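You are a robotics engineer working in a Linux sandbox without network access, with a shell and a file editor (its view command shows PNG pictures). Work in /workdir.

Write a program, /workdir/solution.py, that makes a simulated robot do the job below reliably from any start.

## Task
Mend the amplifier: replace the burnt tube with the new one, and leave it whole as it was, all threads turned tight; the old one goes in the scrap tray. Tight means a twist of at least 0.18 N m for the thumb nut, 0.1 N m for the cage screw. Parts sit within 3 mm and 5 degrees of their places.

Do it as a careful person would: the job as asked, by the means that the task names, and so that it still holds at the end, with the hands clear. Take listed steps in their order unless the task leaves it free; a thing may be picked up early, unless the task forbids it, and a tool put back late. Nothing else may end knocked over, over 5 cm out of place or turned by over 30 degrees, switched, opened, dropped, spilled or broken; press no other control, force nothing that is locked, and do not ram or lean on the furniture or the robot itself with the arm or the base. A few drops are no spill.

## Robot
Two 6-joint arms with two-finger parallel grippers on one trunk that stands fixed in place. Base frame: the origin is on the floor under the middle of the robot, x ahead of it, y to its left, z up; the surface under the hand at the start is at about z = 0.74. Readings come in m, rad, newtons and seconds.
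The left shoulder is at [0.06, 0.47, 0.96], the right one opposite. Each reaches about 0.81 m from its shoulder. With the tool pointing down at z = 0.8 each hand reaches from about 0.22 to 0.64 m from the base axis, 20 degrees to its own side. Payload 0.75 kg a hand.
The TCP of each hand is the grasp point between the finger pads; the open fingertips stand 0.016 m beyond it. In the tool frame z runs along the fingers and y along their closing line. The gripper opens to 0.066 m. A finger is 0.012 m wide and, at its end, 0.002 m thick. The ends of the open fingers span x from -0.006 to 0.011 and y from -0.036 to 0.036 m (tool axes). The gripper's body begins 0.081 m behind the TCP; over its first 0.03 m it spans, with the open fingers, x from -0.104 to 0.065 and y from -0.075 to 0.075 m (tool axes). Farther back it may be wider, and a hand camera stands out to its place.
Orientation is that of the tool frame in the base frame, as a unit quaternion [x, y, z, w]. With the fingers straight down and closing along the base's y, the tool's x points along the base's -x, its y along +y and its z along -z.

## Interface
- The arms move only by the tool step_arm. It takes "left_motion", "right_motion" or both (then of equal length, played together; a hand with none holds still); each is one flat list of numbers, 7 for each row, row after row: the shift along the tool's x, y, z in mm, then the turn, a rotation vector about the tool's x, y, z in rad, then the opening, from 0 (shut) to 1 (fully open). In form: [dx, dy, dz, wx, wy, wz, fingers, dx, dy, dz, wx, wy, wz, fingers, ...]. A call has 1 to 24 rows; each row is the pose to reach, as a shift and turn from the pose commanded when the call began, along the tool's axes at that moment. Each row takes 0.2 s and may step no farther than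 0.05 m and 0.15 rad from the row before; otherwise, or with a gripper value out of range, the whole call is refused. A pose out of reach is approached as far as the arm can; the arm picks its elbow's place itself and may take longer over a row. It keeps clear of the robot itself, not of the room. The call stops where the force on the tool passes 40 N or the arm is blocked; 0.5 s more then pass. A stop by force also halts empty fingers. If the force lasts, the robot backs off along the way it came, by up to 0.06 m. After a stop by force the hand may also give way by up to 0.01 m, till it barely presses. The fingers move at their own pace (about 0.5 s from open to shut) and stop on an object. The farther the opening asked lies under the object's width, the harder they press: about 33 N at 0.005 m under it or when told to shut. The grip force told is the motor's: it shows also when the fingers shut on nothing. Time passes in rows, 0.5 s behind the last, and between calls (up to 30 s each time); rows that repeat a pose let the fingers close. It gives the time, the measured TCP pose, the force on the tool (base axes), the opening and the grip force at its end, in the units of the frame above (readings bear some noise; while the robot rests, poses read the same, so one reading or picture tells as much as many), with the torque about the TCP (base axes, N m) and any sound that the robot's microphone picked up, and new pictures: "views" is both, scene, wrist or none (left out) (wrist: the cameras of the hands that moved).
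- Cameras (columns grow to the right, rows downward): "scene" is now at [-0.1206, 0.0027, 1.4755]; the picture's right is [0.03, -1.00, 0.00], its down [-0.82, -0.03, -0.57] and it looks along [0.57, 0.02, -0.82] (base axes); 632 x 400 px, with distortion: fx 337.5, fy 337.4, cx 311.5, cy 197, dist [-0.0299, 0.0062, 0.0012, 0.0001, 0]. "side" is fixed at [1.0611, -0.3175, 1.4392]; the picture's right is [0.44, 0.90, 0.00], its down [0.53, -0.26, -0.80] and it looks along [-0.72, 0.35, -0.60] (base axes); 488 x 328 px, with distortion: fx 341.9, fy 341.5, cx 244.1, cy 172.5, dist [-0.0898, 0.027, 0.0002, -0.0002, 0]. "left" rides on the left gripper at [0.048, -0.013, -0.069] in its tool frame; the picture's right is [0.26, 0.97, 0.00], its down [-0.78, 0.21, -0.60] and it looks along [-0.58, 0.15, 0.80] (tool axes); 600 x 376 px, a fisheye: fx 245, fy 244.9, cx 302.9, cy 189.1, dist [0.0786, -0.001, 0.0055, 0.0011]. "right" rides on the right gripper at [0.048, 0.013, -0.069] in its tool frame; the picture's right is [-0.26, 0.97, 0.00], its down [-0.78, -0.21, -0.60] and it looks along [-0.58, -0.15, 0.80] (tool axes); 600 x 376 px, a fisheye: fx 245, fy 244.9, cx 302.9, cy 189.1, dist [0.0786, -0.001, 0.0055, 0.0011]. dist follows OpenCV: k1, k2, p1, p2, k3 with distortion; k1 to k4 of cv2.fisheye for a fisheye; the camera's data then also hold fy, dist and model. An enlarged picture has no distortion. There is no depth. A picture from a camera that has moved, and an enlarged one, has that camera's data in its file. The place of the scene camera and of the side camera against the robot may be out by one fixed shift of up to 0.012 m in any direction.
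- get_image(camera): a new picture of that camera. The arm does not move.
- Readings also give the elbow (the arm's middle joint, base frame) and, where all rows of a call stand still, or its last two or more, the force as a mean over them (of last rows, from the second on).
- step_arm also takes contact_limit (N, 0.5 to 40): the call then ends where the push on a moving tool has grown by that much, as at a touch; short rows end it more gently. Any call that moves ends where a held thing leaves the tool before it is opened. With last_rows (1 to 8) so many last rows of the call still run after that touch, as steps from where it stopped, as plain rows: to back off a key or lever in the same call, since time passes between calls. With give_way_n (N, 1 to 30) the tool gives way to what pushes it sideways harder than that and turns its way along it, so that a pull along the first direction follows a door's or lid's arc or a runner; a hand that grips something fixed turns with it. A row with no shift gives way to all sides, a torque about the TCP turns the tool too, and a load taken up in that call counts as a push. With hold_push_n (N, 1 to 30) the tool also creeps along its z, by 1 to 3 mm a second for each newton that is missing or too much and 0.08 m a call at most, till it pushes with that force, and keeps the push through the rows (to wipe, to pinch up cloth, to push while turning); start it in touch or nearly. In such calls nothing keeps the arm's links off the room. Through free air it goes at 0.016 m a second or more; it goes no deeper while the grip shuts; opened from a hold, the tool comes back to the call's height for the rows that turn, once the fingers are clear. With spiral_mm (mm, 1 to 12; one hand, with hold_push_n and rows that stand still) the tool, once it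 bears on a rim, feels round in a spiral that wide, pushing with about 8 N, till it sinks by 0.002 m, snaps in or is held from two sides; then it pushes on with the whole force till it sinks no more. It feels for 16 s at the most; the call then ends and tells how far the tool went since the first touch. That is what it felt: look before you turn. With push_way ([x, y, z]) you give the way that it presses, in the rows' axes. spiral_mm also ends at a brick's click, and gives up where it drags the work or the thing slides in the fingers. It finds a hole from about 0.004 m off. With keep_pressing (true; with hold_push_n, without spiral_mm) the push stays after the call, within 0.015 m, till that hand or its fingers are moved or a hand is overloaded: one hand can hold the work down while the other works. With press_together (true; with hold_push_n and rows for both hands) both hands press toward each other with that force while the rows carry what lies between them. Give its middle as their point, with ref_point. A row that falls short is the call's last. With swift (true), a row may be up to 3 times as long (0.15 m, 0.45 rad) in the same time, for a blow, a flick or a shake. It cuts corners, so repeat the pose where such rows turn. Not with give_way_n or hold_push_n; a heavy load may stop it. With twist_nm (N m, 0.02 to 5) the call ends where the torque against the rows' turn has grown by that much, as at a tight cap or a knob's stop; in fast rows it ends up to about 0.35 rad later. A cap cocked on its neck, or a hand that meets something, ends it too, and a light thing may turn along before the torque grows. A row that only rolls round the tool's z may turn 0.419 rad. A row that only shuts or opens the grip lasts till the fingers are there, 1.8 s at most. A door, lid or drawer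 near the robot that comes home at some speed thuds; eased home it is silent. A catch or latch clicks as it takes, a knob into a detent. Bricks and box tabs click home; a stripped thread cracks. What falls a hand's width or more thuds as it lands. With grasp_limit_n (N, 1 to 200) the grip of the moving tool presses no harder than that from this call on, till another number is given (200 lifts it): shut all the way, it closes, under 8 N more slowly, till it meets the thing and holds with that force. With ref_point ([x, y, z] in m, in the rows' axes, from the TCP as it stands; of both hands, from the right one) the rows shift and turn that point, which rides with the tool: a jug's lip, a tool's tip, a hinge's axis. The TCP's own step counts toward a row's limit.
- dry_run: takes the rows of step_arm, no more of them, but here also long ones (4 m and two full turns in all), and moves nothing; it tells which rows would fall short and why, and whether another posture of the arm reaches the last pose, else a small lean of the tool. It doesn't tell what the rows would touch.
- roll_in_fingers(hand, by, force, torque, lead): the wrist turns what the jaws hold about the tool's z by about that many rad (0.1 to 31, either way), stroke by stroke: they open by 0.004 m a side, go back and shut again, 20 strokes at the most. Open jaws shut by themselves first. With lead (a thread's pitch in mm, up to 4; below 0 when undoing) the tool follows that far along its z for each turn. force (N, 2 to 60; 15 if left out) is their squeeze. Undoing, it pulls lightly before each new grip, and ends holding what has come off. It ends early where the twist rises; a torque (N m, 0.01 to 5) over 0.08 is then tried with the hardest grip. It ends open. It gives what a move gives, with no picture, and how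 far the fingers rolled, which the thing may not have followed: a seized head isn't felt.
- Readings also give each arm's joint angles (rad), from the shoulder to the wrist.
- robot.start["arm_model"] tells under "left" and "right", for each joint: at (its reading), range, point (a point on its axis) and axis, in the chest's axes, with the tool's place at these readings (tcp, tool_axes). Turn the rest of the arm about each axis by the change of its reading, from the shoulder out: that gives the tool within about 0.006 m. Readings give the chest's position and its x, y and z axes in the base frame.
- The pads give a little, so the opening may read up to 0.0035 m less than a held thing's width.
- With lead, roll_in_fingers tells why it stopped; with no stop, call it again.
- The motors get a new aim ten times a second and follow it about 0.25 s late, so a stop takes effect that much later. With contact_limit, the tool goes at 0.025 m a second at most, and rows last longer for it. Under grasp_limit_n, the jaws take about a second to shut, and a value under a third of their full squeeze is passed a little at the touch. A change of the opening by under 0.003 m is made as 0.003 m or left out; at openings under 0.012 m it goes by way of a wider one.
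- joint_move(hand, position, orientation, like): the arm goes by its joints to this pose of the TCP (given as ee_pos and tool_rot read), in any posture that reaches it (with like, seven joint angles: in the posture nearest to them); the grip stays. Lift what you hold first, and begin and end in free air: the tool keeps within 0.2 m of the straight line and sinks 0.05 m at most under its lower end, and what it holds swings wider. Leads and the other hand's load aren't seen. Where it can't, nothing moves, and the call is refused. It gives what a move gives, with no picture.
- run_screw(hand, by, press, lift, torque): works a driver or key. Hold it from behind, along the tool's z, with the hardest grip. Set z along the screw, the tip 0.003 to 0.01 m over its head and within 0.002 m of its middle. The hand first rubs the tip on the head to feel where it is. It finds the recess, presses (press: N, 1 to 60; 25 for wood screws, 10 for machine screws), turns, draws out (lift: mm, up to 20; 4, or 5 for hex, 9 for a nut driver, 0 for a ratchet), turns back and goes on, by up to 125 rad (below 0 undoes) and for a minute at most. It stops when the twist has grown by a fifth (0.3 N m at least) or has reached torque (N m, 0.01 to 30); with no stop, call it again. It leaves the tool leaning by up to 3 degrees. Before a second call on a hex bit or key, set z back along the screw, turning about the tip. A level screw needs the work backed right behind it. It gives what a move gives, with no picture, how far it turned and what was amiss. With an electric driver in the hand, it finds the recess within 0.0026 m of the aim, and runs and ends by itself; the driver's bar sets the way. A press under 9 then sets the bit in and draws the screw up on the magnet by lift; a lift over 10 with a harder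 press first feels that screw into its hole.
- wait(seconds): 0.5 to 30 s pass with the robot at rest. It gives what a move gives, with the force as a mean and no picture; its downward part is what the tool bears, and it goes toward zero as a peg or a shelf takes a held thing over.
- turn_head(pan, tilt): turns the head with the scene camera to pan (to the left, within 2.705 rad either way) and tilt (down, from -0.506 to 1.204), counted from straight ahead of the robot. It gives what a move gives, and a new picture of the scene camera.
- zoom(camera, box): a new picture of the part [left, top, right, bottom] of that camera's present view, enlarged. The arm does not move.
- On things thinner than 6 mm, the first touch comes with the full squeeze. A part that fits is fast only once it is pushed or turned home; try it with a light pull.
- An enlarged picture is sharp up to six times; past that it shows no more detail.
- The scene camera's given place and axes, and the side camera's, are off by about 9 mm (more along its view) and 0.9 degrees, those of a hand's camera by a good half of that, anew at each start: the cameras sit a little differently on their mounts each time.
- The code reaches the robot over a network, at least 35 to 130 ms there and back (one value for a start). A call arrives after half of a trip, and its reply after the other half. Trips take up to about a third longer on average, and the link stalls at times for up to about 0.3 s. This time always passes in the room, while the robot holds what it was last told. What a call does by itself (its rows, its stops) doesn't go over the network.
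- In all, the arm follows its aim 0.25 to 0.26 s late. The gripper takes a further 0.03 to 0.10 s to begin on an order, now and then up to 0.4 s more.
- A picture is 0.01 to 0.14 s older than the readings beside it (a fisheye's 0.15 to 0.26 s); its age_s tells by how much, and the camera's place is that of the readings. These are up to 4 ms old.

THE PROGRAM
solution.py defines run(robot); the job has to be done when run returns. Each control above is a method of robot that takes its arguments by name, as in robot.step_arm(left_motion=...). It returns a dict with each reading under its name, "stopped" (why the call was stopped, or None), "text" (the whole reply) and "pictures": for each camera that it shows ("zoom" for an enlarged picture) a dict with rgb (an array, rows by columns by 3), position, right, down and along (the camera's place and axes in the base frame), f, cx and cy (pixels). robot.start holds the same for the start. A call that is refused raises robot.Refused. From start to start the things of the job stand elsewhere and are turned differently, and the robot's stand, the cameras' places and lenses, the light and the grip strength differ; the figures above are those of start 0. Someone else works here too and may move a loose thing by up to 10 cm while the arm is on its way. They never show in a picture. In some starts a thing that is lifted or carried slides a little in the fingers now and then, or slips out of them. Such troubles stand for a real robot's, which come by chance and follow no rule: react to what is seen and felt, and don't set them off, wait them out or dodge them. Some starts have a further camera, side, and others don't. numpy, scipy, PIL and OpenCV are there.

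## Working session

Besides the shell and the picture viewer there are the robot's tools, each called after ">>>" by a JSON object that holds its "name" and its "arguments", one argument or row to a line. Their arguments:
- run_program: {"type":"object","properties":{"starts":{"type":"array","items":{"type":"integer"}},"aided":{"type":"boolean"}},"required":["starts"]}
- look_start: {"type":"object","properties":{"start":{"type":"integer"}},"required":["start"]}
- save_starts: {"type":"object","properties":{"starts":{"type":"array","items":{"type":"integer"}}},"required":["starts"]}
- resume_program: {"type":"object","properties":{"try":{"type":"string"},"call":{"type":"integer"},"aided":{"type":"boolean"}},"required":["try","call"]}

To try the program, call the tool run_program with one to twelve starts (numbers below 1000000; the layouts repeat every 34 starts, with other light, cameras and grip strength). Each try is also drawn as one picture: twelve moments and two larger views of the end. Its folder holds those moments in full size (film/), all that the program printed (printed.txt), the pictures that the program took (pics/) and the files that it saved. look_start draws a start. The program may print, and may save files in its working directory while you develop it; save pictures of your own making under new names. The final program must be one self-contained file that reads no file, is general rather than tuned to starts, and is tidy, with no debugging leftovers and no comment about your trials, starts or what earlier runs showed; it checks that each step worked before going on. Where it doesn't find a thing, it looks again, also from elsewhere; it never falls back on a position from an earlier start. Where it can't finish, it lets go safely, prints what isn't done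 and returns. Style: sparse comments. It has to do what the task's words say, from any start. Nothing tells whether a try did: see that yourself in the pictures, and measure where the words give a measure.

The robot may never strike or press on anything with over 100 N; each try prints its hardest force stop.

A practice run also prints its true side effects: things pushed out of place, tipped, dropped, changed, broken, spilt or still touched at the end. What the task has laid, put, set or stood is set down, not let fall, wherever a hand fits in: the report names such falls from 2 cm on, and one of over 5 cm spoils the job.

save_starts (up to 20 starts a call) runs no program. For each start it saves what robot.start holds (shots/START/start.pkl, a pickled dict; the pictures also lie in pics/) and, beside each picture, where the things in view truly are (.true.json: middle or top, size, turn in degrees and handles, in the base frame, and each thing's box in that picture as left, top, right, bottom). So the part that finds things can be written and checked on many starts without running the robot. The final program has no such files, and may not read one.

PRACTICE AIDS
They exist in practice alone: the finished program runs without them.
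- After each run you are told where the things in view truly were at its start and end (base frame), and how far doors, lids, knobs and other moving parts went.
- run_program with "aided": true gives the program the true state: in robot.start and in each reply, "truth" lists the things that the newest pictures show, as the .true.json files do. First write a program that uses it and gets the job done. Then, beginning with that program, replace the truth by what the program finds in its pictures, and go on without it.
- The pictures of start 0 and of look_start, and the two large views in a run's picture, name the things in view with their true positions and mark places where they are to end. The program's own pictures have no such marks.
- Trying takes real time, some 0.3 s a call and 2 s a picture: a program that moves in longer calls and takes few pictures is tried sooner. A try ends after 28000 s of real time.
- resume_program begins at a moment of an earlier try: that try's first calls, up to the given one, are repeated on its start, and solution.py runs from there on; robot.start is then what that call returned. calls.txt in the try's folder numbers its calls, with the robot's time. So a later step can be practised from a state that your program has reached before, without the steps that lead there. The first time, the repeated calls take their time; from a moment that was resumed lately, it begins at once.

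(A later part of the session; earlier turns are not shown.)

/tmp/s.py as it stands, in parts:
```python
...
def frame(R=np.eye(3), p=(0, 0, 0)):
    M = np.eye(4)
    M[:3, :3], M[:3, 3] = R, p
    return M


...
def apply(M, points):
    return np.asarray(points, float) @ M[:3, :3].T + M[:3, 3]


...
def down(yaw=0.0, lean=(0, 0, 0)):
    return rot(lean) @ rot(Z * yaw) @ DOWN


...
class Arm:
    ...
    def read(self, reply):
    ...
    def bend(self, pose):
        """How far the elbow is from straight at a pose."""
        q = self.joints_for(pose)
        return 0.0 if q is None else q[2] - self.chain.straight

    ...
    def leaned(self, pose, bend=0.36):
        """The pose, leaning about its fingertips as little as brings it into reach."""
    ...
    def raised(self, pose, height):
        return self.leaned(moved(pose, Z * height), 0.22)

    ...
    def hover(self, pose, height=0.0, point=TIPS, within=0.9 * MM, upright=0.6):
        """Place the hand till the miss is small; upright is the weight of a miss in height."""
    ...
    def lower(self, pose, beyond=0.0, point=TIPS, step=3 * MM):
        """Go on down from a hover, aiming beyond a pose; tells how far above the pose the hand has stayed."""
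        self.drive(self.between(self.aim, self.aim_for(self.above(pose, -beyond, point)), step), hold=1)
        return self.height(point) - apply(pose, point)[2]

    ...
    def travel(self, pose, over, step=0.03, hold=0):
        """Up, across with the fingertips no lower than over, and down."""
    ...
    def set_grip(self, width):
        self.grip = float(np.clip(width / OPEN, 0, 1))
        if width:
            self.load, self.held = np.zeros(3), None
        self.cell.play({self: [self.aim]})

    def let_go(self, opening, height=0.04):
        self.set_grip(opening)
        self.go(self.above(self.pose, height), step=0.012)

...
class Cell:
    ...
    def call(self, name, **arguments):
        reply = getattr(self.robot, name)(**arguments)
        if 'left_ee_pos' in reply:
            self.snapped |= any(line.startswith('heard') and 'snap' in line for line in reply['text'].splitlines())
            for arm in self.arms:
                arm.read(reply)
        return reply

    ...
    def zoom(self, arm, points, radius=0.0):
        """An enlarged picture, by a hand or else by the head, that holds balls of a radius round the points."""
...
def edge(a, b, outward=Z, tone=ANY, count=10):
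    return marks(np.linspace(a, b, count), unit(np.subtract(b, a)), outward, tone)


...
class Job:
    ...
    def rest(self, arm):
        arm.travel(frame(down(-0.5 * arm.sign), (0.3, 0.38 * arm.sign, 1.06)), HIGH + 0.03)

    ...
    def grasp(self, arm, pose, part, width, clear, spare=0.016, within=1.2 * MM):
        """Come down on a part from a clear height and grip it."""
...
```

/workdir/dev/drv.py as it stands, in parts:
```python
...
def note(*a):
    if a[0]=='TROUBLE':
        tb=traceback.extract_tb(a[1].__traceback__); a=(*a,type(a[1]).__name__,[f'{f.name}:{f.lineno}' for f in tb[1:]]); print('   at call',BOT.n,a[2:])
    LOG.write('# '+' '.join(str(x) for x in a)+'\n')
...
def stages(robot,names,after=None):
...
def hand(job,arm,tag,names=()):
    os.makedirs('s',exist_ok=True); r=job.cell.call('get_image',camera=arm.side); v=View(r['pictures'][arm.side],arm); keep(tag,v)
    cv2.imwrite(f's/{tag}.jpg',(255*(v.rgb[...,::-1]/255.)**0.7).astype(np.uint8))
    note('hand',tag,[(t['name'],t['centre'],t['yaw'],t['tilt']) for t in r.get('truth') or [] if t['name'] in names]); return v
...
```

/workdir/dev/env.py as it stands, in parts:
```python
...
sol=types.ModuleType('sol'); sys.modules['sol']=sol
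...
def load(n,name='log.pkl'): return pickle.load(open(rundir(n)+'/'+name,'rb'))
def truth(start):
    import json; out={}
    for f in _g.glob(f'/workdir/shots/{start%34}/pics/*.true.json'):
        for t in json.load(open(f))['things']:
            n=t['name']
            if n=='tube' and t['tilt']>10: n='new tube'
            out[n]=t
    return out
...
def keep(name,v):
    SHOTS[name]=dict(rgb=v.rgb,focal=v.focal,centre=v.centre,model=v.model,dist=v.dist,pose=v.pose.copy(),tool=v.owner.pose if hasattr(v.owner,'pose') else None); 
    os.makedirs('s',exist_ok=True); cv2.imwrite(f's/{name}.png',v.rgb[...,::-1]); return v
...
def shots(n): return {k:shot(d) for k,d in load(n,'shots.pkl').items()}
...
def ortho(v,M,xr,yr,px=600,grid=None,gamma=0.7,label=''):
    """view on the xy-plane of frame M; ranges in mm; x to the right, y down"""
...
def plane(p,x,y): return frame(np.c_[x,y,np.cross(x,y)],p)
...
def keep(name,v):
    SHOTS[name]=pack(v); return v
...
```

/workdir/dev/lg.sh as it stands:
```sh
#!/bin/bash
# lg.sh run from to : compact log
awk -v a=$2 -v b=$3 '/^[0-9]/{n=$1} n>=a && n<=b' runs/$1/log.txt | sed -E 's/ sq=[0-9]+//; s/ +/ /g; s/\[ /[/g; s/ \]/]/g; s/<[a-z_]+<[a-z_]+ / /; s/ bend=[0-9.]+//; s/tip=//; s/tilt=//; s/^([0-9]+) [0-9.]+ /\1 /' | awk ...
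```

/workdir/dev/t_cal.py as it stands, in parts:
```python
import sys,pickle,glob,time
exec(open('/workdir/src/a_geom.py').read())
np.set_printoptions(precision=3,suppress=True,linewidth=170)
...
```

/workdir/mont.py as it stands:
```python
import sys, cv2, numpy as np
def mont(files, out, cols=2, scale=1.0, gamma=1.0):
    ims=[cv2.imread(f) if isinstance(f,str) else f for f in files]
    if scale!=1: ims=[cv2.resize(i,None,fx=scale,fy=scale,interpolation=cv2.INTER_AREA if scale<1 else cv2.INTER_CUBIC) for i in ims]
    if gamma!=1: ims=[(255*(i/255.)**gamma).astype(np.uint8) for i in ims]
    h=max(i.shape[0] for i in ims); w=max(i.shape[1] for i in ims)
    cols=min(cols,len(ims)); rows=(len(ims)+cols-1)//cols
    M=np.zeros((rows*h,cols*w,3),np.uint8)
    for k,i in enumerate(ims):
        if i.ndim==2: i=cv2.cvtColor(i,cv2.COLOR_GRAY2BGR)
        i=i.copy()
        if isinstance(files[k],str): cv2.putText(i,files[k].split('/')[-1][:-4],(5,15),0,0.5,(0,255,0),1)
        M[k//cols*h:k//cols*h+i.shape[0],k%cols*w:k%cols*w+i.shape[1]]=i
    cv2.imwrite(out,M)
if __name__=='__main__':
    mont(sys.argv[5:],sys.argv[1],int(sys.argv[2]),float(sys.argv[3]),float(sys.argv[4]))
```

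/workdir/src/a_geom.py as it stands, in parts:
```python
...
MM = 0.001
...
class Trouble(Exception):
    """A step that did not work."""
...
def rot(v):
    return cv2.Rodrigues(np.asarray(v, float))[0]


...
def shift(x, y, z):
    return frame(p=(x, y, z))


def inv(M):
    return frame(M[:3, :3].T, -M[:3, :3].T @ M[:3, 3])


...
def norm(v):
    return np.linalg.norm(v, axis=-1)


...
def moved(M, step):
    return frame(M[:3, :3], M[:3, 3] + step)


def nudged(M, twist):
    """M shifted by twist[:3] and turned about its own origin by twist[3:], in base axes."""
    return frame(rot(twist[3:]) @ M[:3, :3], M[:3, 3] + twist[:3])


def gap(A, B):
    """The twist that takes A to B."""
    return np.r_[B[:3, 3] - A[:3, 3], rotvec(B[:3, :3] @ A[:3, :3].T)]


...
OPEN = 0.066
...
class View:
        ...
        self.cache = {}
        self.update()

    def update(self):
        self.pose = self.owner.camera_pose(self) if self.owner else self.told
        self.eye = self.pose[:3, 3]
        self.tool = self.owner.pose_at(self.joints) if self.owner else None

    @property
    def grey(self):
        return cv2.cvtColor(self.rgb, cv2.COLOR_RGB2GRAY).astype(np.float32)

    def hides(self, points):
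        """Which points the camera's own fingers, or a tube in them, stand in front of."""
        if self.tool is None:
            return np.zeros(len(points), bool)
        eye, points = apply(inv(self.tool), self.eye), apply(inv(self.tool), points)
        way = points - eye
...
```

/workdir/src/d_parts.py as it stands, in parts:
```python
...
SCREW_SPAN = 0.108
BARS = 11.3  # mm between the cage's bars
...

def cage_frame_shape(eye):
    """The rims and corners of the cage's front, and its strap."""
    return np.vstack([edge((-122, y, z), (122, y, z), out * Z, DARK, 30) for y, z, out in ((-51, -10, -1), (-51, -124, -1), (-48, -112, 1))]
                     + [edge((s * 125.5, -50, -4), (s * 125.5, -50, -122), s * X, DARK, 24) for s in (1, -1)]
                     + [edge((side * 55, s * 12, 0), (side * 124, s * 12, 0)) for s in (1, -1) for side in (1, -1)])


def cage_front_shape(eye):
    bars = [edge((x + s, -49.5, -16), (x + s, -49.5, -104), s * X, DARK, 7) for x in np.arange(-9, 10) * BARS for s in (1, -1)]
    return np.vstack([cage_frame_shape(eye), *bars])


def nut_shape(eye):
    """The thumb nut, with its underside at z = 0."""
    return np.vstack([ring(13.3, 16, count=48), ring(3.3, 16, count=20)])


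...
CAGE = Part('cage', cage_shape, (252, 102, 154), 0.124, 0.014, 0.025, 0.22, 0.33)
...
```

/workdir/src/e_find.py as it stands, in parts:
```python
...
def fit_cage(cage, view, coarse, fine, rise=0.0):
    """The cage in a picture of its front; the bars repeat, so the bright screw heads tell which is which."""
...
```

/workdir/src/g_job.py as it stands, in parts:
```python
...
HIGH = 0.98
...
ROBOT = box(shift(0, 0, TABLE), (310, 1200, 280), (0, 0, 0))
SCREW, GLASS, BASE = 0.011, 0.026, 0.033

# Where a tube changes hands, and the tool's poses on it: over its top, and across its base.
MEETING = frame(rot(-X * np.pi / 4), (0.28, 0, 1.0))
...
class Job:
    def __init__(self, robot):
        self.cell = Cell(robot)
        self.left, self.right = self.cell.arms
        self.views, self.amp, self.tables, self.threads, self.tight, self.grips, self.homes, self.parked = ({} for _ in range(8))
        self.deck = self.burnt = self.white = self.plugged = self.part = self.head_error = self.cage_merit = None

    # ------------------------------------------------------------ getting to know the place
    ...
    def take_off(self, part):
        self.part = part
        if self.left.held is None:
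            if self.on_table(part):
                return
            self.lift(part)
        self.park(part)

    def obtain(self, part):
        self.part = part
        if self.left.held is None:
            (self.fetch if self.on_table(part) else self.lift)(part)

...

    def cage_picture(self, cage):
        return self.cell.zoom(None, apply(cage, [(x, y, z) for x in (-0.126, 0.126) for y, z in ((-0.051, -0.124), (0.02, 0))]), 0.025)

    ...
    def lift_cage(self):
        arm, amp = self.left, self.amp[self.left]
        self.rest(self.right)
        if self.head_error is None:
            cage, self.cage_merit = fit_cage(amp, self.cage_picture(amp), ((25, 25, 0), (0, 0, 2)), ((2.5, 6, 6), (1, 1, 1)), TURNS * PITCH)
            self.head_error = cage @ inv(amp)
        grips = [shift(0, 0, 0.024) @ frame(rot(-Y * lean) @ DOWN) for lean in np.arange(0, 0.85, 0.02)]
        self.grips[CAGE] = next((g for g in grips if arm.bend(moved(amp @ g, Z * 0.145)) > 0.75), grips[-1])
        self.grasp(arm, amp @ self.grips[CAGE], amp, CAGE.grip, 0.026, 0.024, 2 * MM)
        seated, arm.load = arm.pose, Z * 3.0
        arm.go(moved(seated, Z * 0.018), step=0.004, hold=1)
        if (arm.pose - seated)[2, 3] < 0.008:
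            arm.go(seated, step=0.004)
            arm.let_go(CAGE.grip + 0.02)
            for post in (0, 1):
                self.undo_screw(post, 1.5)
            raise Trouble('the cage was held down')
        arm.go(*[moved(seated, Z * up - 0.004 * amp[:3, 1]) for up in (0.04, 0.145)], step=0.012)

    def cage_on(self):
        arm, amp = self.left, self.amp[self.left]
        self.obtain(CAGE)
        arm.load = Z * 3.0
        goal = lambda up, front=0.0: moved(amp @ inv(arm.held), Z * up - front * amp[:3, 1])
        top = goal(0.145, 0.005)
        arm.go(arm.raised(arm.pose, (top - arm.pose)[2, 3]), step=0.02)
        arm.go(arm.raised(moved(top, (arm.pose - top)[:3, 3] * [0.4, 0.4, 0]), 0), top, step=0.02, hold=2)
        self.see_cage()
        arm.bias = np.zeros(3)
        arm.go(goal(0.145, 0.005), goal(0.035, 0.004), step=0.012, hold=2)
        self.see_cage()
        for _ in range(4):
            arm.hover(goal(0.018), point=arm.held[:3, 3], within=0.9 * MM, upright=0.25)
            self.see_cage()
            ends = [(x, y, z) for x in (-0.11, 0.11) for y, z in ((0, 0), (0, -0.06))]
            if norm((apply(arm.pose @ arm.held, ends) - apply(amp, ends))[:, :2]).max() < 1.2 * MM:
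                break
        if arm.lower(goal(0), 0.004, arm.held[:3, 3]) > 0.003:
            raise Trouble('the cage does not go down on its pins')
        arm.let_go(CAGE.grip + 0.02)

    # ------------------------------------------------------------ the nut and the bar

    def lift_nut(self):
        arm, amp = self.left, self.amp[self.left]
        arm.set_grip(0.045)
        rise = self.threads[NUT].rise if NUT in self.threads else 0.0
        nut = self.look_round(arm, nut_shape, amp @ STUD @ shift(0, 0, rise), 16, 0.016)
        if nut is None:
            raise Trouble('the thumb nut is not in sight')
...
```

```bash
cd /workdir && cat > /tmp/t.py <<'E'
exec(open('/workdir/dev/env.py').read())
for n in range(34):
    T=truth(n); c=T['tube cage']; s=T.get('scrap tray',{}); l=T.get('leaflet',{})
    print(n,c['centre'][:2],c['yaw'],'tray',s.get('centre',[0,0])[:2],'leaf',l.get('centre',[0,0])[:2],l.get('yaw'),end=' | ' if n%2==0 else '\n')
E
python /tmp/t.py | cut -c1-200; grep wait runs/065_start218/calls.txt | head -5;  grep wait runs/065_start235/calls.txt | head -5; grep wait runs/065_start263/calls.txt | head -5
```

```text
0 [0.409, 0.11] -90.0 tray [0.47, -0.274] leaf [0, 0] None | 1 [0.359, -0.04] -90.0 tray [0.442, -0.354] leaf [0.673, 0.041] -99.0
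2 [0.409, 0.01] -90.0 tray [0, 0] leaf [0, 0] None | 3 [0.359, 0.06] -90.0 tray [0.466, -0.286] leaf [0.655, 0.138] -90.0
4 [0.353, 0.155] -45.0 tray [0.609, -0.059] leaf [0.655, 0.282] -35.0 | 5 [0.359, 0.06] -90.0 tray [0.44, -0.265] leaf [0, 0] None
6 [0.359, 0.06] -90.0 tray [0.5, -0.272] leaf [0, 0] None | 7 [0.359, -0.04] -90.0 tray [0.48, -0.35] leaf [0.633, 0.056] -92.0
8 [0.409, 0.11] -90.0 tray [0.488, -0.255] leaf [0.703, 0.072] -82.0 | 9 [0.409, 0.01] -90.0 tray [0, 0] leaf [0, 0] None
10 [0.359, -0.04] -90.0 tray [0.521, -0.415] leaf [0, 0] None | 11 [0.409, -0.04] -90.0 tray [0.414, -0.411] leaf [0, 0] None
12 [0.409, 0.01] -90.0 tray [0.507, -0.362] leaf [0, 0] None | 13 [0.359, 0.06] -90.0 tray [0.478, -0.328] leaf [0.642, 0.117] -101.0
14 [0.459, 0.06] -90.0 tray [0.575, -0.272] leaf [0.714, 0.128] -93.0 | 15 [0.459, 0.11] -90.0 tray [0, 0] leaf [0, 0] None
16 [0.359, 0.06] -90.0 tray [0.498, -0.292] leaf [0, 0] None | 17 [0.409, 0.01] -90.0 tray [0.507, -0.367] leaf [0.727, -0.079] -92.0
18 [0.359, -0.04] -90.0 tray [0.47, -0.396] leaf [0, 0] None | 19 [0.409, 0.01] -90.0 tray [0.469, -0.36] leaf [0.715, -0.097] -102.0
20 [0.359, 0.06] -90.0 tray [0.441, -0.322] leaf [0, 0] None | 21 [0.359, 0.06] -90.0 tray [0.416, -0.297] leaf [0, 0] None
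22 [0.359, 0.06] -90.0 tray [0.505, -0.319] leaf [0.655, 0.129] -82.0 | 23 [0.409, 0.01] -90.0 tray [0.498, -0.338] leaf [0.702, 0.041] -87.0
24 [0.359, 0.06] -90.0 tray [0.48, -0.324] leaf [0.665, 0.001] -78.0 | 25 [0.409, 0.11] -90.0 tray [0.468, -0.228] leaf [0, 0] None
26 [0.359, 0.06] -90.0 tray [0.464, -0.303] leaf [0.657, 0.136] -82.0 | 27 [0.359, 0.06] -90.0 tray [0.405, -0.283] leaf [0.681, -0.017] -80.0
28 [0.359, 0.06] -90.0 tray [0.453, -0.279] leaf [0, 0] None | 29 [0.359, -0.04] -90.0 tray [0.456, -0.401] leaf [0, 0] None
30 [0.359, 0.06] -90.0 tray [0.526, -0.313] leaf [0.629, 0.162] -89.0 | 31 [0.353, 0.155] -45.0 tray [0, 0] leaf [0.588, 0.344] -41.0
32 [0.359, 0.06] -90.0 tray [0.523, -0.266] leaf [0.68, 0.077] -85.0 | 33 [0.409, 0.11] -90.0 tray [0.534, -0.267] leaf [0, 0] None
46 72.6 s wait
47 75.5 s wait
91 169.4 s wait
142 279.2 s wait
162 319.3 s wait
47 73.2 s wait
48 76.1 s wait
89 166.6 s wait
137 266.9 s wait
156 302.2 s wait
47 74.4 s wait
48 77.2 s wait
92 171.7 s wait
138 275.3 s wait
156 311.8 s wait
```

```bash
cd /workdir && cp -r src old/src_065 && cat > solution.py <<'E'
exec(open('/workdir/dev/drv.py').read())
def endview(job):
    arm=job.right; amp=job.amp[arm]; job.rest(job.left); arm.set_grip(OPEN)
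    for k,(x,y,z,lean) in enumerate(((0.21,-0.02,0.05,0.35),(0.21,-0.01,0.0,0.6))):
        pose=arm.leaned(amp@frame(rot(Y*lean)@down(np.pi),(x,y,z)),0.5)
        arm.travel(pose,HIGH+0.03,hold=2)
        hand(job,arm,f'end{k}')
        keep(f'zoom{k}',job.cell.zoom(arm,apply(amp,[(0.126,y,z) for y in (-0.051,0.051) for z in (0,-0.124)]+[(-0.126,0,0)]),0.03))
        print(k,np.degrees(arm.pose[:2,2]),arm.q,apply(inv(amp),(arm.pose@arm.mount)[:3,3]))
    pickle.dump(amp,open('amp.pkl','wb'))
def run(robot): stages(robot,[endview])
E
```

```text
(no output)
```

>>> {"name": "resume_program", "arguments": {
  "try": "065_start218",
  "call": 142,
  "aided": true
}}

```text
start 218: the program ran to its end; ended at 291 s after 9 calls; force stops 0; side effects: none; picture: runs/066_start218/film.png
truly, at the start (base frame, m): tube retainer bar middle [0.459, 0.084, 0.879], turned -90.0 degrees; tube cage middle [0.459, 0.06, 0.873], turned -90.0 degrees; rectifier tube middle [0.459, -0.006, 0.838], turned -90.0 degrees; tube middle [0.459, 0.048, 0.842], turned -90.0 degrees; tube middle [0.388, -0.091, 0.755], turned 53.0 degrees; thumb nut middle [0.459, 0.084, 0.893], turned -90.0 degrees; cage screw middle [0.459, 0.168, 0.916], turned -90.0 degrees; burnt tube middle [0.459, 0.12, 0.842], turned -90.0 degrees; scrap top [0.575, -0.272, 0.744], turned -108.0 degrees; cross screwdriver middle [0.529, -0.148, 0.755], turned 0.0 degrees; tube power amplifier middle [0.495, 0.06, 0.829], turned -90.0 degrees; scrap tray middle [0.575, -0.272, 0.756], turned -108.0 degrees
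truly, at the end (base frame, m): tube retainer bar middle [0.459, 0.084, 0.879], turned -90.0 degrees; tube cage middle [0.459, 0.06, 0.873], turned -90.0 degrees; rectifier tube middle [0.459, -0.006, 0.838], turned -90.0 degrees; tube middle [0.459, 0.048, 0.842], turned -90.0 degrees; tube middle [0.388, -0.091, 0.755], turned 53.0 degrees; thumb nut middle [0.459, 0.084, 0.893], turned -90.0 degrees; cage screw middle [0.459, 0.168, 0.922], turned 45.0 degrees; cage screw middle [0.459, -0.048, 0.922], turned 30.0 degrees; burnt tube middle [0.459, 0.12, 0.842], turned -90.0 degrees; scrap top [0.575, -0.272, 0.744], turned -108.0 degrees; cross screwdriver middle [0.529, -0.148, 0.755], turned 0.0 degrees; scrap tray middle [0.575, -0.272, 0.756], turned -108.0 degrees; tube power amplifier middle [0.495, 0.06, 0.829], turned -90.0 degrees; leaflet middle [0.714, 0.128, 0.873], turned -93.0 degrees
restored /workdir/runs/065_start218/ck_279.2_u1.pkl
0 [-0.3173 19.5705] [ 0.5667  0.3596  1.4172  0.3766  1.1854 -1.0826] [ 0.2757 -0.0327  0.0999]
1 [-0.3389 32.1994] [ 0.4664  0.3876  1.6275  0.7299  0.9373 -1.4467] [ 0.2886 -0.0233  0.0325]
endview ok t=291 n=9 real=9
```

```bash
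cd /workdir && rm -f v/a.png; P=runs/066_start218/s; python mont.py v/a.png 2 1 0.7 $P/end0.png $P/end1.png $P/zoom0.png $P/zoom1.png
```

```text
[ WARN:0@0.007] global loadsave.cpp:275 findDecoder imread_('runs/066_start218/s/end0.png'): can't open/read file: check file path/integrity
[ WARN:0@0.007] global loadsave.cpp:275 findDecoder imread_('runs/066_start218/s/end1.png'): can't open/read file: check file path/integrity
[ WARN:0@0.007] global loadsave.cpp:275 findDecoder imread_('runs/066_start218/s/zoom0.png'): can't open/read file: check file path/integrity
[ WARN:0@0.007] global loadsave.cpp:275 findDecoder imread_('runs/066_start218/s/zoom1.png'): can't open/read file: check file path/integrity
Traceback (most recent call last):
  File "/workdir/mont.py", line 16, in <module>
    mont(sys.argv[5:],sys.argv[1],int(sys.argv[2]),float(sys.argv[3]),float(sys.argv[4]))
    ~~~~^^^^^^^^^^^^^^^^^^^^^^^^^^^^^^^^^^^^^^^^^^^^^^^^^^^^^^^^^^^^^^^^^^^^^^^^^^^^^^^^^
  File "/workdir/mont.py", line 5, in mont
    if gamma!=1: ims=[(255*(i/255.)**gamma).astype(np.uint8) for i in ims]
                            ~^~~~~
TypeError: unsupported operand type(s) for /: 'NoneType' and 'float'
```

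View /workdir/v/a.png

```text
The path /workdir/v/a.png does not exist. Please provide a valid path.
```

```bash
cd /workdir && cat > /tmp/t.py <<'E'
exec(open('/workdir/dev/env.py').read())
S=shots(66); print(list(S))
mont([S[k].rgb[...,::-1] for k in ('end0','end1','zoom0','zoom1')],'v/a.png',2,1,0.7)
E
rm -f v/a.png; python /tmp/t.py
```

```text
['end0', 'zoom0', 'end1', 'zoom1']
```

View /workdir/v/a.png

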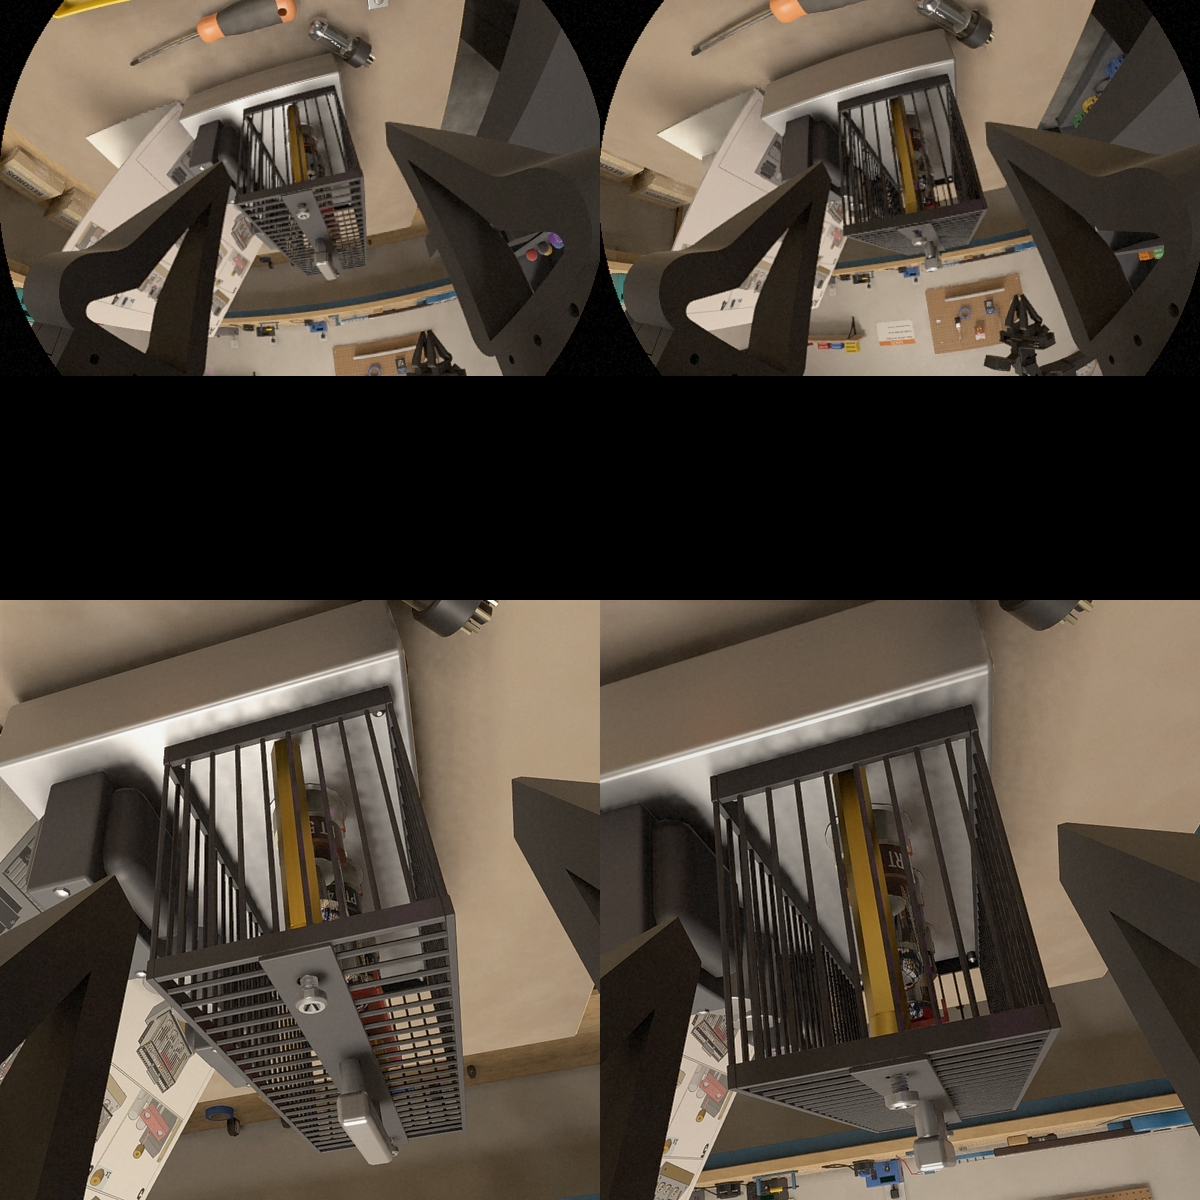

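```bash
cd /workdir && cat > /tmp/t.py <<'E'
exec(open('/workdir/dev/env.py').read())
S=shots(66); amp=load(66,'amp.pkl'); print(amp)
v=S['zoom0']
M=amp@plane((0.126,0,0),Y,-Z)
a=ortho(v,M,(-65,65),(-10,135),700,10)
M=amp@plane((0.126,0,0),Y,-Z)
b=ortho(S['zoom1'],M,(-65,65),(-10,135),700,10)
mont([a,b],'v/a.png',2)
E
rm -f v/a.png; python /tmp/t.py
```

```text
[[ 0.0103  0.9999  0.      0.4538]
 [-0.9999  0.0103  0.      0.0636]
 [ 0.      0.      1.      0.9182]
 [ 0.      0.      0.      1.    ]]
```

View /workdir/v/a.png

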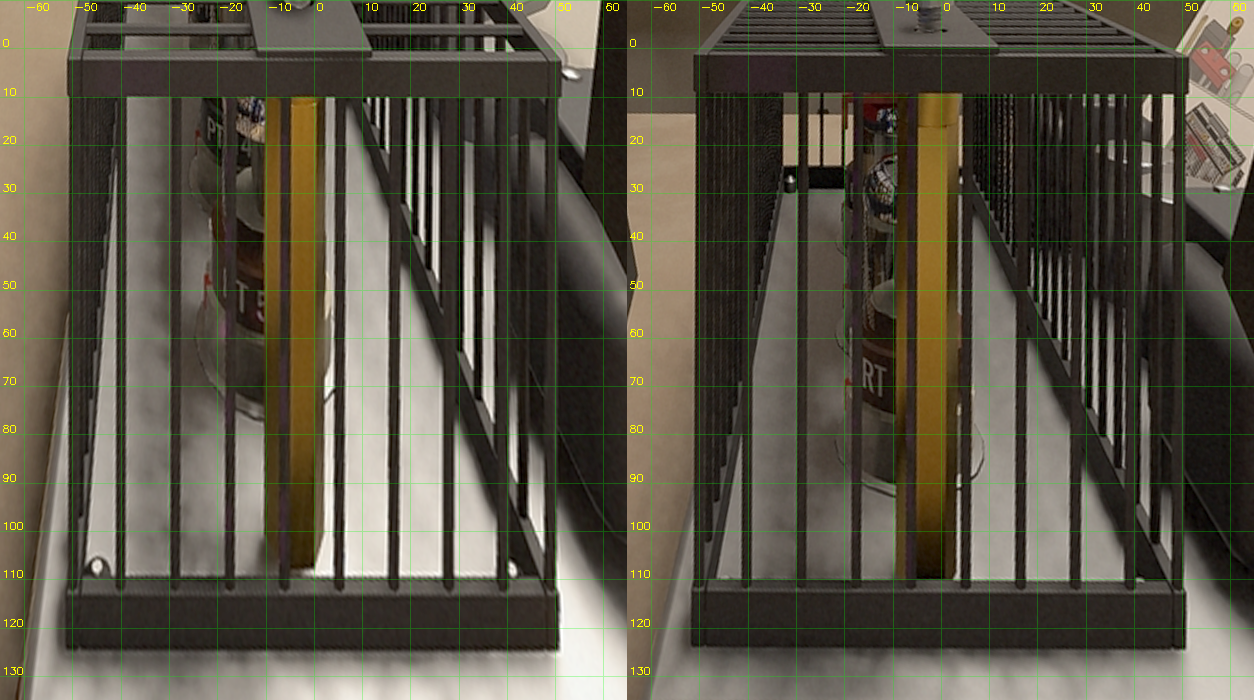

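```bash
cd /workdir && python - <<'E'
import re
def sub(f,a,b):
    s=open(f).read(); assert s.count(a)==1,(f,a,s.count(a)); open(f,'w').write(s.replace(a,b))
s=open('src/d_parts.py').read()
i=s.index('def cage_frame_shape'); j=s.index('def nut_shape')
s=s[:i]+'''def cage_face(eye):
    """Axes (along, out, up) and sizes of the cage's front or right end, whichever faces the eye."""
    return (np.array([Y, X, Z]), 51, 126) if eye[0] > -eye[1] else (np.array([X, -Y, Z]), 126, 51)


def cage_frame_shape(eye):
    """The rims and corners of a face of the cage, and its top."""
    axes, half, out = cage_face(eye)
    rims = [edge((4 - half, y, z) @ axes, (half - 4, y, z) @ axes, s * Z, DARK, 30) for y, z, s in ((out, -10, -1), (out, -124, -1), (out - 3, -112, 1))]
    corners = [edge((s * (half - 0.5), out - 1, -4) @ axes, (s * (half - 0.5), out - 1, -122) @ axes, s * axes[0], DARK, 24) for s in (1, -1)]
    strap = [edge((side * 55, s * 12, 0), (side * 124, s * 12, 0)) for s in (1, -1) for side in (1, -1)]
    top = [edge((-120, s * 51, -2), (120, s * 51, -2), count=24) for s in (1, -1) if half < out]
    return np.vstack(rims + corners + strap + top)


def cage_face_shape(eye):
    axes, half, out = cage_face(eye)
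    last = 9 if half > out else 3.5
    bars = [edge((x + s, out - 1.5, -16) @ axes, (x + s, out - 1.5, -104) @ axes, s * axes[0], DARK, 7)
            for x in np.arange(-last, last + 1) * BARS for s in (1, -1)]
    return np.vstack([cage_frame_shape(eye), *bars])


'''+s[j:]
open('src/d_parts.py','w').write(s)
s=open('src/e_find.py').read().replace('cage_front_shape','cage_face_shape'); open('src/e_find.py','w').write(s)
sub('src/a_geom.py','''    @property
    def grey(self):''','''    def without(self, error):
        """Move the camera so that it shows things where they are, not off by an error."""
        self.pose = inv(error) @ self.pose
        self.eye = self.pose[:3, 3]
        return self

    @property
    def grey(self):''')
s=open('src/g_job.py').read()
i=s.index('    def cage_picture'); j=s.index('        grips = [shift(0, 0, 0.024)')
s=s[:i]+'''    def front_view(self, cage):
        corners = apply(cage, [(x, y, z) for x in (-0.126, 0.126) for y, z in ((-0.051, -0.124), (0.02, 0))])
        return self.cell.zoom(None, apply(self.head_error, corners), 0.025).without(self.head_error)

    def end_view(self, cage):
        arm = self.right
        pose = arm.leaned(self.amp[arm] @ END_VIEW, 0.5)
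        if norm((pose - arm.pose)[:3, 3]) > 0.04:
            arm.set_grip(OPEN)
            arm.travel(pose, HIGH + 0.03, hold=2)
        corners = apply(cage, [(x, y, z) for y in (-0.051, 0.051) for x, z in ((0.126, -0.124), (0.126, 0), (-0.126, 0))])
        return self.cell.zoom(arm, corners, 0.02).without(self.end_error)

    def note_seat(self):
        """Learn where the head's and the right hand's camera see the seated cage."""
        amp = self.amp[self.left]
        view = self.end_view(amp)
        cage = fit(cage_frame_shape, self.amp[self.right], [view], (7, 7, 7), (2, 1, 2), 0.6)[0]
        self.end_error = fit(cage_face_shape, cage, [view], (2, 2, 2), (1, 1, 1), 0.3)[0] @ inv(amp)
        self.rest(self.right)
        cage, self.cage_merit = fit_cage(amp, self.front_view(amp), ((25, 25, 0), (0, 0, 2)), ((2.5, 6, 6), (1, 1, 1)), TURNS * PITCH)
        self.head_error = cage @ inv(amp)

    def see_cage(self, closely=False):
        """Correct the held cage's place in the fingers from its front and, for depth, from its end."""
        arm = self.left
        cage = arm.pose @ arm.held
        views = [self.end_view(cage)] * closely + [self.front_view(cage)]
        cage, merit = fit_cage(cage, views[-1], ((14, 0, 10), (0, 6, 0)), ((2, 0, 2), (0.6, 1, 1)))
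        if closely:
            cage = fit(cage_frame_shape, cage, views, (2, 7, 7), (2.5, 1, 1.5), 0.6)[0]
            cage, merit = fit(cage_face_shape, cage, views, (2, 2, 2), (1, 1, 1), 0.3)
        if merit > 0.6 * self.cage_merit:
            arm.held = inv(arm.pose) @ cage
        return arm.pose @ arm.held

    def lift_cage(self):
        arm, amp = self.left, self.amp[self.left]
        self.rest(self.right)
        if self.cage_merit is None:
            self.note_seat()
'''+s[j:]
i=s.index('    def cage_on'); j=s.index('    # ------------------------------------------------------------ the nut and the bar')
s=s[:i]+'''    def cage_on(self):
        arm, amp = self.left, self.amp[self.left]
        self.rest(self.right)
        self.obtain(CAGE)
        arm.load, turn = Z * 3.0, np.zeros(3)
        goal = lambda up, front=0.0: nudged(amp, np.r_[Z * up - front * amp[:3, 1], turn]) @ inv(arm.held)
        top = goal(0.145, 0.005)
        arm.go(arm.raised(arm.pose, (top - arm.pose)[2, 3]), step=0.02)
        arm.go(arm.raised(moved(top, (arm.pose - top)[:3, 3] * [0.4, 0.4, 0]), 0), top, step=0.02, hold=2)
        self.see_cage()
        arm.bias = np.zeros(3)
        arm.go(goal(0.145, 0.005), goal(0.035, 0.004), step=0.012, hold=2)
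        self.see_cage(True)
        # A hanging screw topples if it meets its post beside the hole.
        points = [(x, 0, z) for x in (-SCREW_SPAN, SCREW_SPAN) for z in (-0.012, -0.07)]
        for attempt in range(8):
            arm.hover(goal(0.018), point=arm.held[:3, 3], within=0.9 * MM, upright=0.25)
            cage = self.see_cage(True)
            note('off', ((apply(cage, points) - apply(amp, points)) * 1000).round(1).tolist(), np.degrees(gap(cage, amp)[3:]))
            if norm((apply(cage, points) - apply(amp, points))[:, :2]).max() < (0.8 + 0.1 * attempt) * MM:
                break
            turn += 0.7 * gap(cage, amp)[3:]
        arm.lower(goal(0), 0.004, arm.held[:3, 3])
        if (self.see_cage(True) - amp)[2, 3] > 0.003:
            raise Trouble('the cage does not go down on its pins')
        arm.let_go(CAGE.grip + 0.02)
        self.rest(self.right)

'''+s[j:]
open('src/g_job.py','w').write(s)
sub('src/g_job.py',"""self.part = self.head_error = self.cage_merit = None
""","""self.part = self.cage_merit = None
        self.head_error = self.end_error = np.eye(4)
""")
sub('src/g_job.py',"""SCREW, GLASS, BASE = 0.011, 0.026, 0.033
""","""SCREW, GLASS, BASE = 0.011, 0.026, 0.033
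END_VIEW = frame(rot(Y * 0.35) @ down(np.pi), (0.22, -0.02, 0.05))
""")
E
grep -n "head_error\|cage_front_shape" src/*.py; cat > solution.py <<'E'
exec(open('/workdir/dev/drv.py').read())
def tr(job,tag):
    r=job.cell.call('get_image',camera='scene')
    print(tag,[(t['centre'],t['yaw'],t['tilt']) for t in r.get('truth') or [] if t['name'] in ('tube cage','cage screw')])
_see=sol.Job.see_cage
def see(job,closely=False):
    M=_see(job,closely); g=gap(job.amp[job.left],M); print('  seen',closely,(g[:3]*1000).round(1),np.degrees(g[3:]).round(1),end=' '); tr(job,''); return M
sol.Job.see_cage=see
def off(job):
    job.head_error=job.end_error=np.eye(4); job.cage_merit=None; job.take_off(sol.CAGE)
def on(job): job.cage_on(); tr(job,'end')
def run(robot): stages(robot,[off,on])
E
```

```text
src/g_job.py:27:        self.head_error = self.end_error = np.eye(4)
src/g_job.py:325:        return self.cell.zoom(None, apply(self.head_error, corners), 0.025).without(self.head_error)
src/g_job.py:344:        self.head_error = cage @ inv(amp)
src/g_job.py:766:        socket = self.head_error @ self.deck @ SOCKETS[self.burnt]
```

>>> {"name": "resume_program", "arguments": {
  "try": "065_start218",
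  "call": 142,
  "aided": true
}}

```text
start 218: the program ran to its end; ended at 394 s after 76 calls; force stops 0; side effects: none; picture: runs/067_start218/film.png
truly, at the start (base frame, m): tube retainer bar middle [0.459, 0.084, 0.879], turned -90.0 degrees; tube cage middle [0.459, 0.06, 0.873], turned -90.0 degrees; rectifier tube middle [0.459, -0.006, 0.838], turned -90.0 degrees; tube middle [0.459, 0.048, 0.842], turned -90.0 degrees; tube middle [0.388, -0.091, 0.755], turned 53.0 degrees; thumb nut middle [0.459, 0.084, 0.893], turned -90.0 degrees; cage screw middle [0.459, 0.168, 0.916], turned -90.0 degrees; burnt tube middle [0.459, 0.12, 0.842], turned -90.0 degrees; scrap top [0.575, -0.272, 0.744], turned -108.0 degrees; cross screwdriver middle [0.529, -0.148, 0.755], turned 0.0 degrees; tube power amplifier middle [0.495, 0.06, 0.829], turned -90.0 degrees; scrap tray middle [0.575, -0.272, 0.756], turned -108.0 degrees
truly, at the end (base frame, m): tube retainer bar middle [0.459, 0.084, 0.879], turned -90.0 degrees; tube cage middle [0.459, 0.06, 0.873], turned -90.0 degrees; rectifier tube middle [0.459, -0.006, 0.838], turned -90.0 degrees; tube middle [0.459, 0.048, 0.842], turned -90.0 degrees; tube middle [0.388, -0.091, 0.756], turned 53.0 degrees; thumb nut middle [0.459, 0.084, 0.893], turned -90.0 degrees; cage screw middle [0.458, 0.171, 0.923], turned 37.0 degrees; cage screw middle [0.459, -0.048, 0.922], turned 39.0 degrees; burnt tube middle [0.459, 0.12, 0.842], turned -90.0 degrees; scrap top [0.575, -0.272, 0.744], turned -108.0 degrees; tube power amplifier middle [0.495, 0.06, 0.829], turned -90.0 degrees; leaflet middle [0.714, 0.128, 0.873], turned -93.0 degrees; cross screwdriver middle [0.529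, -0.148, 0.755], turned 0.0 degrees; scrap tray middle [0.575, -0.272, 0.756], turned -108.0 degrees
restored /workdir/runs/065_start218/ck_279.2_u1.pkl
off ok t=327 n=24 real=42
  seen False [ -6.8  -4.9 141.7] [-0.1 -0.1 -0.1]  [([0.452, 0.054, 1.015], -90.0, 0), ([0.452, 0.16, 1.058], 44.0, 0), ([0.451, -0.053, 1.058], 39.0, 0)]
  seen True [-4.8 -0.6 38.5] [-0.6 -0.3 -0.5]  [([0.454, 0.058, 0.912], -90.0, 1), ([0.454, 0.165, 0.954], 44.0, 1), ([0.453, -0.049, 0.955], 39.0, 1)]
  seen True [-0.2  0.1 20. ] [-0.1  0.1  0.3]  [([0.459, 0.06, 0.893], -90.0, 0), ([0.458, 0.166, 0.935], 45.0, 0), ([0.459, -0.047, 0.936], 40.0, 0)]
  seen True [-0.3  0.7 16.5] [-0.3 -0.3 -0.2]  [([0.459, 0.06, 0.889], -90.0, 1), ([0.459, 0.167, 0.932], 45.0, 1), ([0.458, -0.047, 0.933], 39.0, 1)]
  seen True [-0.1  0.4 17.4] [ 0.  -0.1 -0.1]  [([0.459, 0.06, 0.89], -90.0, 0), ([0.459, 0.167, 0.933], 45.0, 0), ([0.459, -0.047, 0.933], 39.0, 0)]
  seen True [0.8 0.  0.2] [-0.   0.7  0.1]  [([0.46, 0.059, 0.873], -90.0, 0), ([0.458, 0.171, 0.923], 37.0, 43), ([0.459, -0.048, 0.922], 39.0, 0)]
end [([0.459, 0.06, 0.873], -90.0, 0), ([0.458, 0.171, 0.923], 37.0, 46), ([0.459, -0.048, 0.922], 39.0, 0)]
on ok t=394 n=76 real=111
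```

```bash
cd /workdir && dev/lg.sh 067_start218 40 80 | grep -v "fit\|zoom\|get_image" | cut -c1-200; ls runs/067_start218/pics | grep png | tail -8
```

```text
40 l go<cage_on n=24 [455.6 74.4 1077.6] [0.2 -35.4] q6=-1.147 w=13.7 F=[-18.1 11.4 -11.6] 
41 l go<cage_on n=3 [449.7 56.4 1077.3] [0.5 -35.5] q6=-1.102 w=13.7 F=[-17.2 13.1 -13.2] 
42 r set_grip n=1 [302.7 -378.6 1043.] [0. -0.2] q6=-0.141 w=66.1 F=[-1.6 -1.4 0.2] 
43 r go n=13 [436. -153. 952.6] [-0.2 19.7] q6=-1.116 w=66.1 F=[3. 0.6 6.8] 
47 l go<cage_on n=13 [451.3 59.7 974.1] [0.5 -35.9] q6=-1.321 w=13.7 F=[1.8 -0.7 2.4] 
51 l place n=6 [455.6 58. 957.9] [0.7 -35.7] q6=-1.330 w=13.7 F=[2. -0.5 1.6]  miss [0.6 2.2 -4.3] bias [0.3 2. -3.9]
52 l place n=7 [454.5 61.1 949.8] [0.4 -35.7] q6=-1.360 w=13.7 F=[6. -2.6 -0.2]  miss [1.8 -0.9 3.8] bias [1.8 1.5 -0.4]
53 l place n=7 [457.5 61.2 957.8] [0.7 -35.9] q6=-1.346 w=13.7 F=[-0.5 0.9 0.6]  miss [-1.3 -0.9 -4.2] bias [0.9 1.1 -4.2]
54 l place n=7 [456.4 60.7 954.8] [0.6 -35.7] q6=-1.346 w=13.7 F=[2. -1.2 2.8]  miss [-0.2 -0.5 -1.2] bias [0.8 0.9 -5.]
# off [[-0.8, 0.1, 19.8], [-0.9, -0.0, 19.8], [0.3, 0.1, 20.2], [0.2, -0.0, 20.2]] [0.0965 -0.0868 -0.2772]
58 l place n=7 [456.8 59.6 952.9] [0.8 -36.] q6=-1.363 w=13.7 F=[1.9 -0.8 1.5]  miss [-0.3 1.2 -0.] bias [0.7 1.6 -5.]
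59 l place n=7 [456.2 61.3 951.4] [0.6 -35.8] q6=-1.368 w=13.7 F=[2.8 -0.6 1.8]  miss [0.3 -0.6 1.5] bias [0.8 1.4 -3.9]
# off [[0.1, 0.6, 15.9], [0.4, 0.3, 15.9], [-0.6, 0.6, 17.1], [-0.4, 0.3, 17.1]] [0.3289 0.2685 0.197]
63 l place n=7 [457.2 61.2 952.2] [0.5 -35.6] q6=-1.353 w=13.7 F=[-3.1 2.8 -0.4]  miss [-0.6 -0.8 0.6] bias [0.6 1. -3.6]
64 l place n=7 [456.4 60.8 952.1] [0.4 -35.5] q6=-1.353 w=13.7 F=[3.3 -2. 1.]  miss [0.2 -0.4 0.7] bias [0.7 0.9 -3.3]
# off [[0.1, 0.4, 17.4], [0.2, 0.5, 17.4], [-0.3, 0.4, 17.3], [-0.1, 0.5, 17.3]] [-0.0368 0.1348 0.0884]
68 l lower<cage_on n=9 [457.4 60.2 935.3] [0.3 -36.] q6=-1.400 w=13.7 F=[-4.6 4.3 2.1] 
72 l set_grip n=1 [458.4 60.1 935.] [0.5 -36.] q6=-1.397 w=33.7 F=[1.1 -0.3 2.8] 
73 l go n=4 [458.4 61.4 969.5] [1.1 -36.3] q6=-1.338 w=33.7 F=[1.1 -2. -7.8] 
74 r go n=12 [300.7 -377.6 1043.8] [0. 0.] q6=-0.141 w=66.1 F=[11.3 4.6 5.3] 
76 wait 
241_scene.png
244_zoom.png
245_zoom.png
246_scene.png
248_zoom.png
249_zoom.png
250_scene.png
254_scene.png
```

```bash
cd /workdir && cat > solution.py <<'E'
exec(open('/workdir/dev/drv.py').read())
def tr(job,tag):
    r=job.cell.call('get_image',camera='scene')
    print(tag,[(t['centre'],t['yaw'],t['tilt']) for t in r.get('truth') or [] if t['name'] in ('tube cage','cage screw')])
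def test(job):
    job.head_error=job.end_error=np.eye(4); job.cage_merit=None
    arm,amp=job.left,job.amp[job.left]
    job.note_seat()
    grips=[shift(0,0,0.024)@frame(rot(-Y*lean)@DOWN) for lean in np.arange(0,0.85,0.02)]
    g=next((g for g in grips if arm.bend(moved(amp@g,Z*0.145))>0.75),grips[-1])
    job.grasp(arm,amp@g,amp,CAGE.grip,0.026,0.024,2*MM); seated=arm.pose; arm.load=Z*3.0
    arm.go(moved(seated,Z*0.04),step=0.004,hold=1)
    job.see_cage(True); tr(job,'up')
    R=job.right; c=arm.pose@arm.held
    keep('screw',job.cell.zoom(R,apply(job.end_error@c,(0.108,0,0)),0.016)); keep('post',job.cell.zoom(R,apply(job.end_error@amp,(0.108,0,-0.002)),0.016))
    goal=lambda up: moved(amp@inv(arm.held),Z*up); pt=arm.held[:3,3]
    for rep in range(2):
        for d in (3,6,9,12,18):
            arm.hover(goal(0.04),point=pt,within=0.9*MM,upright=0.25); A=arm.pose@arm.held
            arm.lower(goal(0.04-d*MM),0,pt); B=arm.pose@arm.held
            print(d,[(apply(B,p)-apply(A,p)).round(4)*1000 for p in ((-0.108,0,0),(0.108,0,0))],np.degrees(gap(A,B)[3:]).round(2))
    tr(job,'end')
def run(robot): stages(robot,[test])
E
```

```text
(no output)
```

>>> {"name": "resume_program", "arguments": {
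  "try": "065_start218",
  "call": 142,
  "aided": true
}}

```text
start 218: the program ran to its end; ended at 358 s after 48 calls; force stops 0; side effects: pa cage is still touched; pa cage does not stay where it was left; pa screw1 does not stay where it was left; pa screw0 does not stay where it was left; picture: runs/068_start218/film.png
truly, at the start (base frame, m): tube retainer bar middle [0.459, 0.084, 0.879], turned -90.0 degrees; tube cage middle [0.459, 0.06, 0.873], turned -90.0 degrees; rectifier tube middle [0.459, -0.006, 0.838], turned -90.0 degrees; tube middle [0.459, 0.048, 0.842], turned -90.0 degrees; tube middle [0.388, -0.091, 0.755], turned 53.0 degrees; thumb nut middle [0.459, 0.084, 0.893], turned -90.0 degrees; cage screw middle [0.459, 0.168, 0.916], turned -90.0 degrees; burnt tube middle [0.459, 0.12, 0.842], turned -90.0 degrees; scrap top [0.575, -0.272, 0.744], turned -108.0 degrees; cross screwdriver middle [0.529, -0.148, 0.755], turned 0.0 degrees; tube power amplifier middle [0.495, 0.06, 0.829], turned -90.0 degrees; scrap tray middle [0.575, -0.272, 0.756], turned -108.0 degrees
truly, at the end (base frame, m): tube retainer bar middle [0.459, 0.084, 0.879], turned -90.0 degrees; tube cage middle [0.459, 0.06, 0.899], turned -90.0 degrees; rectifier tube middle [0.459, -0.006, 0.838], turned -90.0 degrees; tube middle [0.459, 0.048, 0.842], turned -90.0 degrees; tube middle [0.388, -0.091, 0.756], turned 53.0 degrees; thumb nut middle [0.459, 0.084, 0.893], turned -90.0 degrees; cage screw middle [0.46, -0.047, 0.943], turned 30.0 degrees; burnt tube middle [0.459, 0.12, 0.842], turned -90.0 degrees; scrap top [0.575, -0.272, 0.744], turned -108.0 degrees; tube power amplifier middle [0.495, 0.06, 0.829], turned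 -90.0 degrees; cross screwdriver middle [0.529, -0.148, 0.755], turned 0.0 degrees; scrap tray middle [0.575, -0.272, 0.756], turned -108.0 degrees; leaflet middle [0.714, 0.128, 0.873], turned -93.0 degrees
restored /workdir/runs/065_start218/ck_279.2_u1.pkl
up [([0.46, 0.058, 0.91], -90.0, 0), ([0.46, 0.166, 0.952], 45.0, 0), ([0.461, -0.05, 0.954], 31.0, 0)]
3 [array([ 0.3, -0.2, -1. ]), array([ 0.7, -0.2, -0.8])] [-0.05 -0.04  0.12]
6 [array([ 0.3, -0. , -4.9]), array([ 0.8, -0. , -4.7])] [-0.06 -0.12  0.14]
9 [array([ 0.1,  1.2, -7.1]), array([ 0.2,  1.2, -7.1])] [-0.01 -0.16  0.02]
12 [array([ 0.1,  0.2, -9.1]), array([ 0.1,  0.2, -9.3])] [ 0.04 -0.03 -0.  ]
18 [array([  1. ,   0.2, -16.9]), array([  0.6,   0.2, -16.6])] [-0.09  0.22 -0.11]
3 [array([ 0.5,  0.8, -2.4]), array([ 0.3,  0.8, -2.2])] [-0.05 -0.07 -0.04]
6 [array([ 0.8,  0.1, -4.8]), array([ 1. ,  0.1, -5.1])] [ 0.09 -0.18  0.07]
9 [array([ 0.1,  0.8, -7.4]), array([ 1.7,  0.8, -7.4])] [-0.   -0.06  0.43]
12 [array([  0.8,   0.4, -12.8]), array([  0.6,   0.4, -13.7])] [ 0.25 -0.12 -0.04]
18 [array([ -0.6,   1.1, -11.2]), array([ -1.2,   1.1, -11.8])] [ 0.15  0.05 -0.16]
end [([0.459, 0.06, 0.899], -90.0, 1), ([0.46, 0.169, 0.941], 45.0, 1), ([0.46, -0.047, 0.944], 30.0, 1)]
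test ok t=358 n=48 real=68
```

```bash
cd /workdir && cat > /tmp/t.py <<'E'
exec(open('/workdir/dev/env.py').read())
S=shots(68); print(list(S))
mont([S[k].rgb[...,::-1] for k in ('screw','post')],'v/a.png',2,1,0.6)
E
rm -f v/a.png; python /tmp/t.py
```

```text
[0, 1, 2, 3, 'screw', 'post']
```

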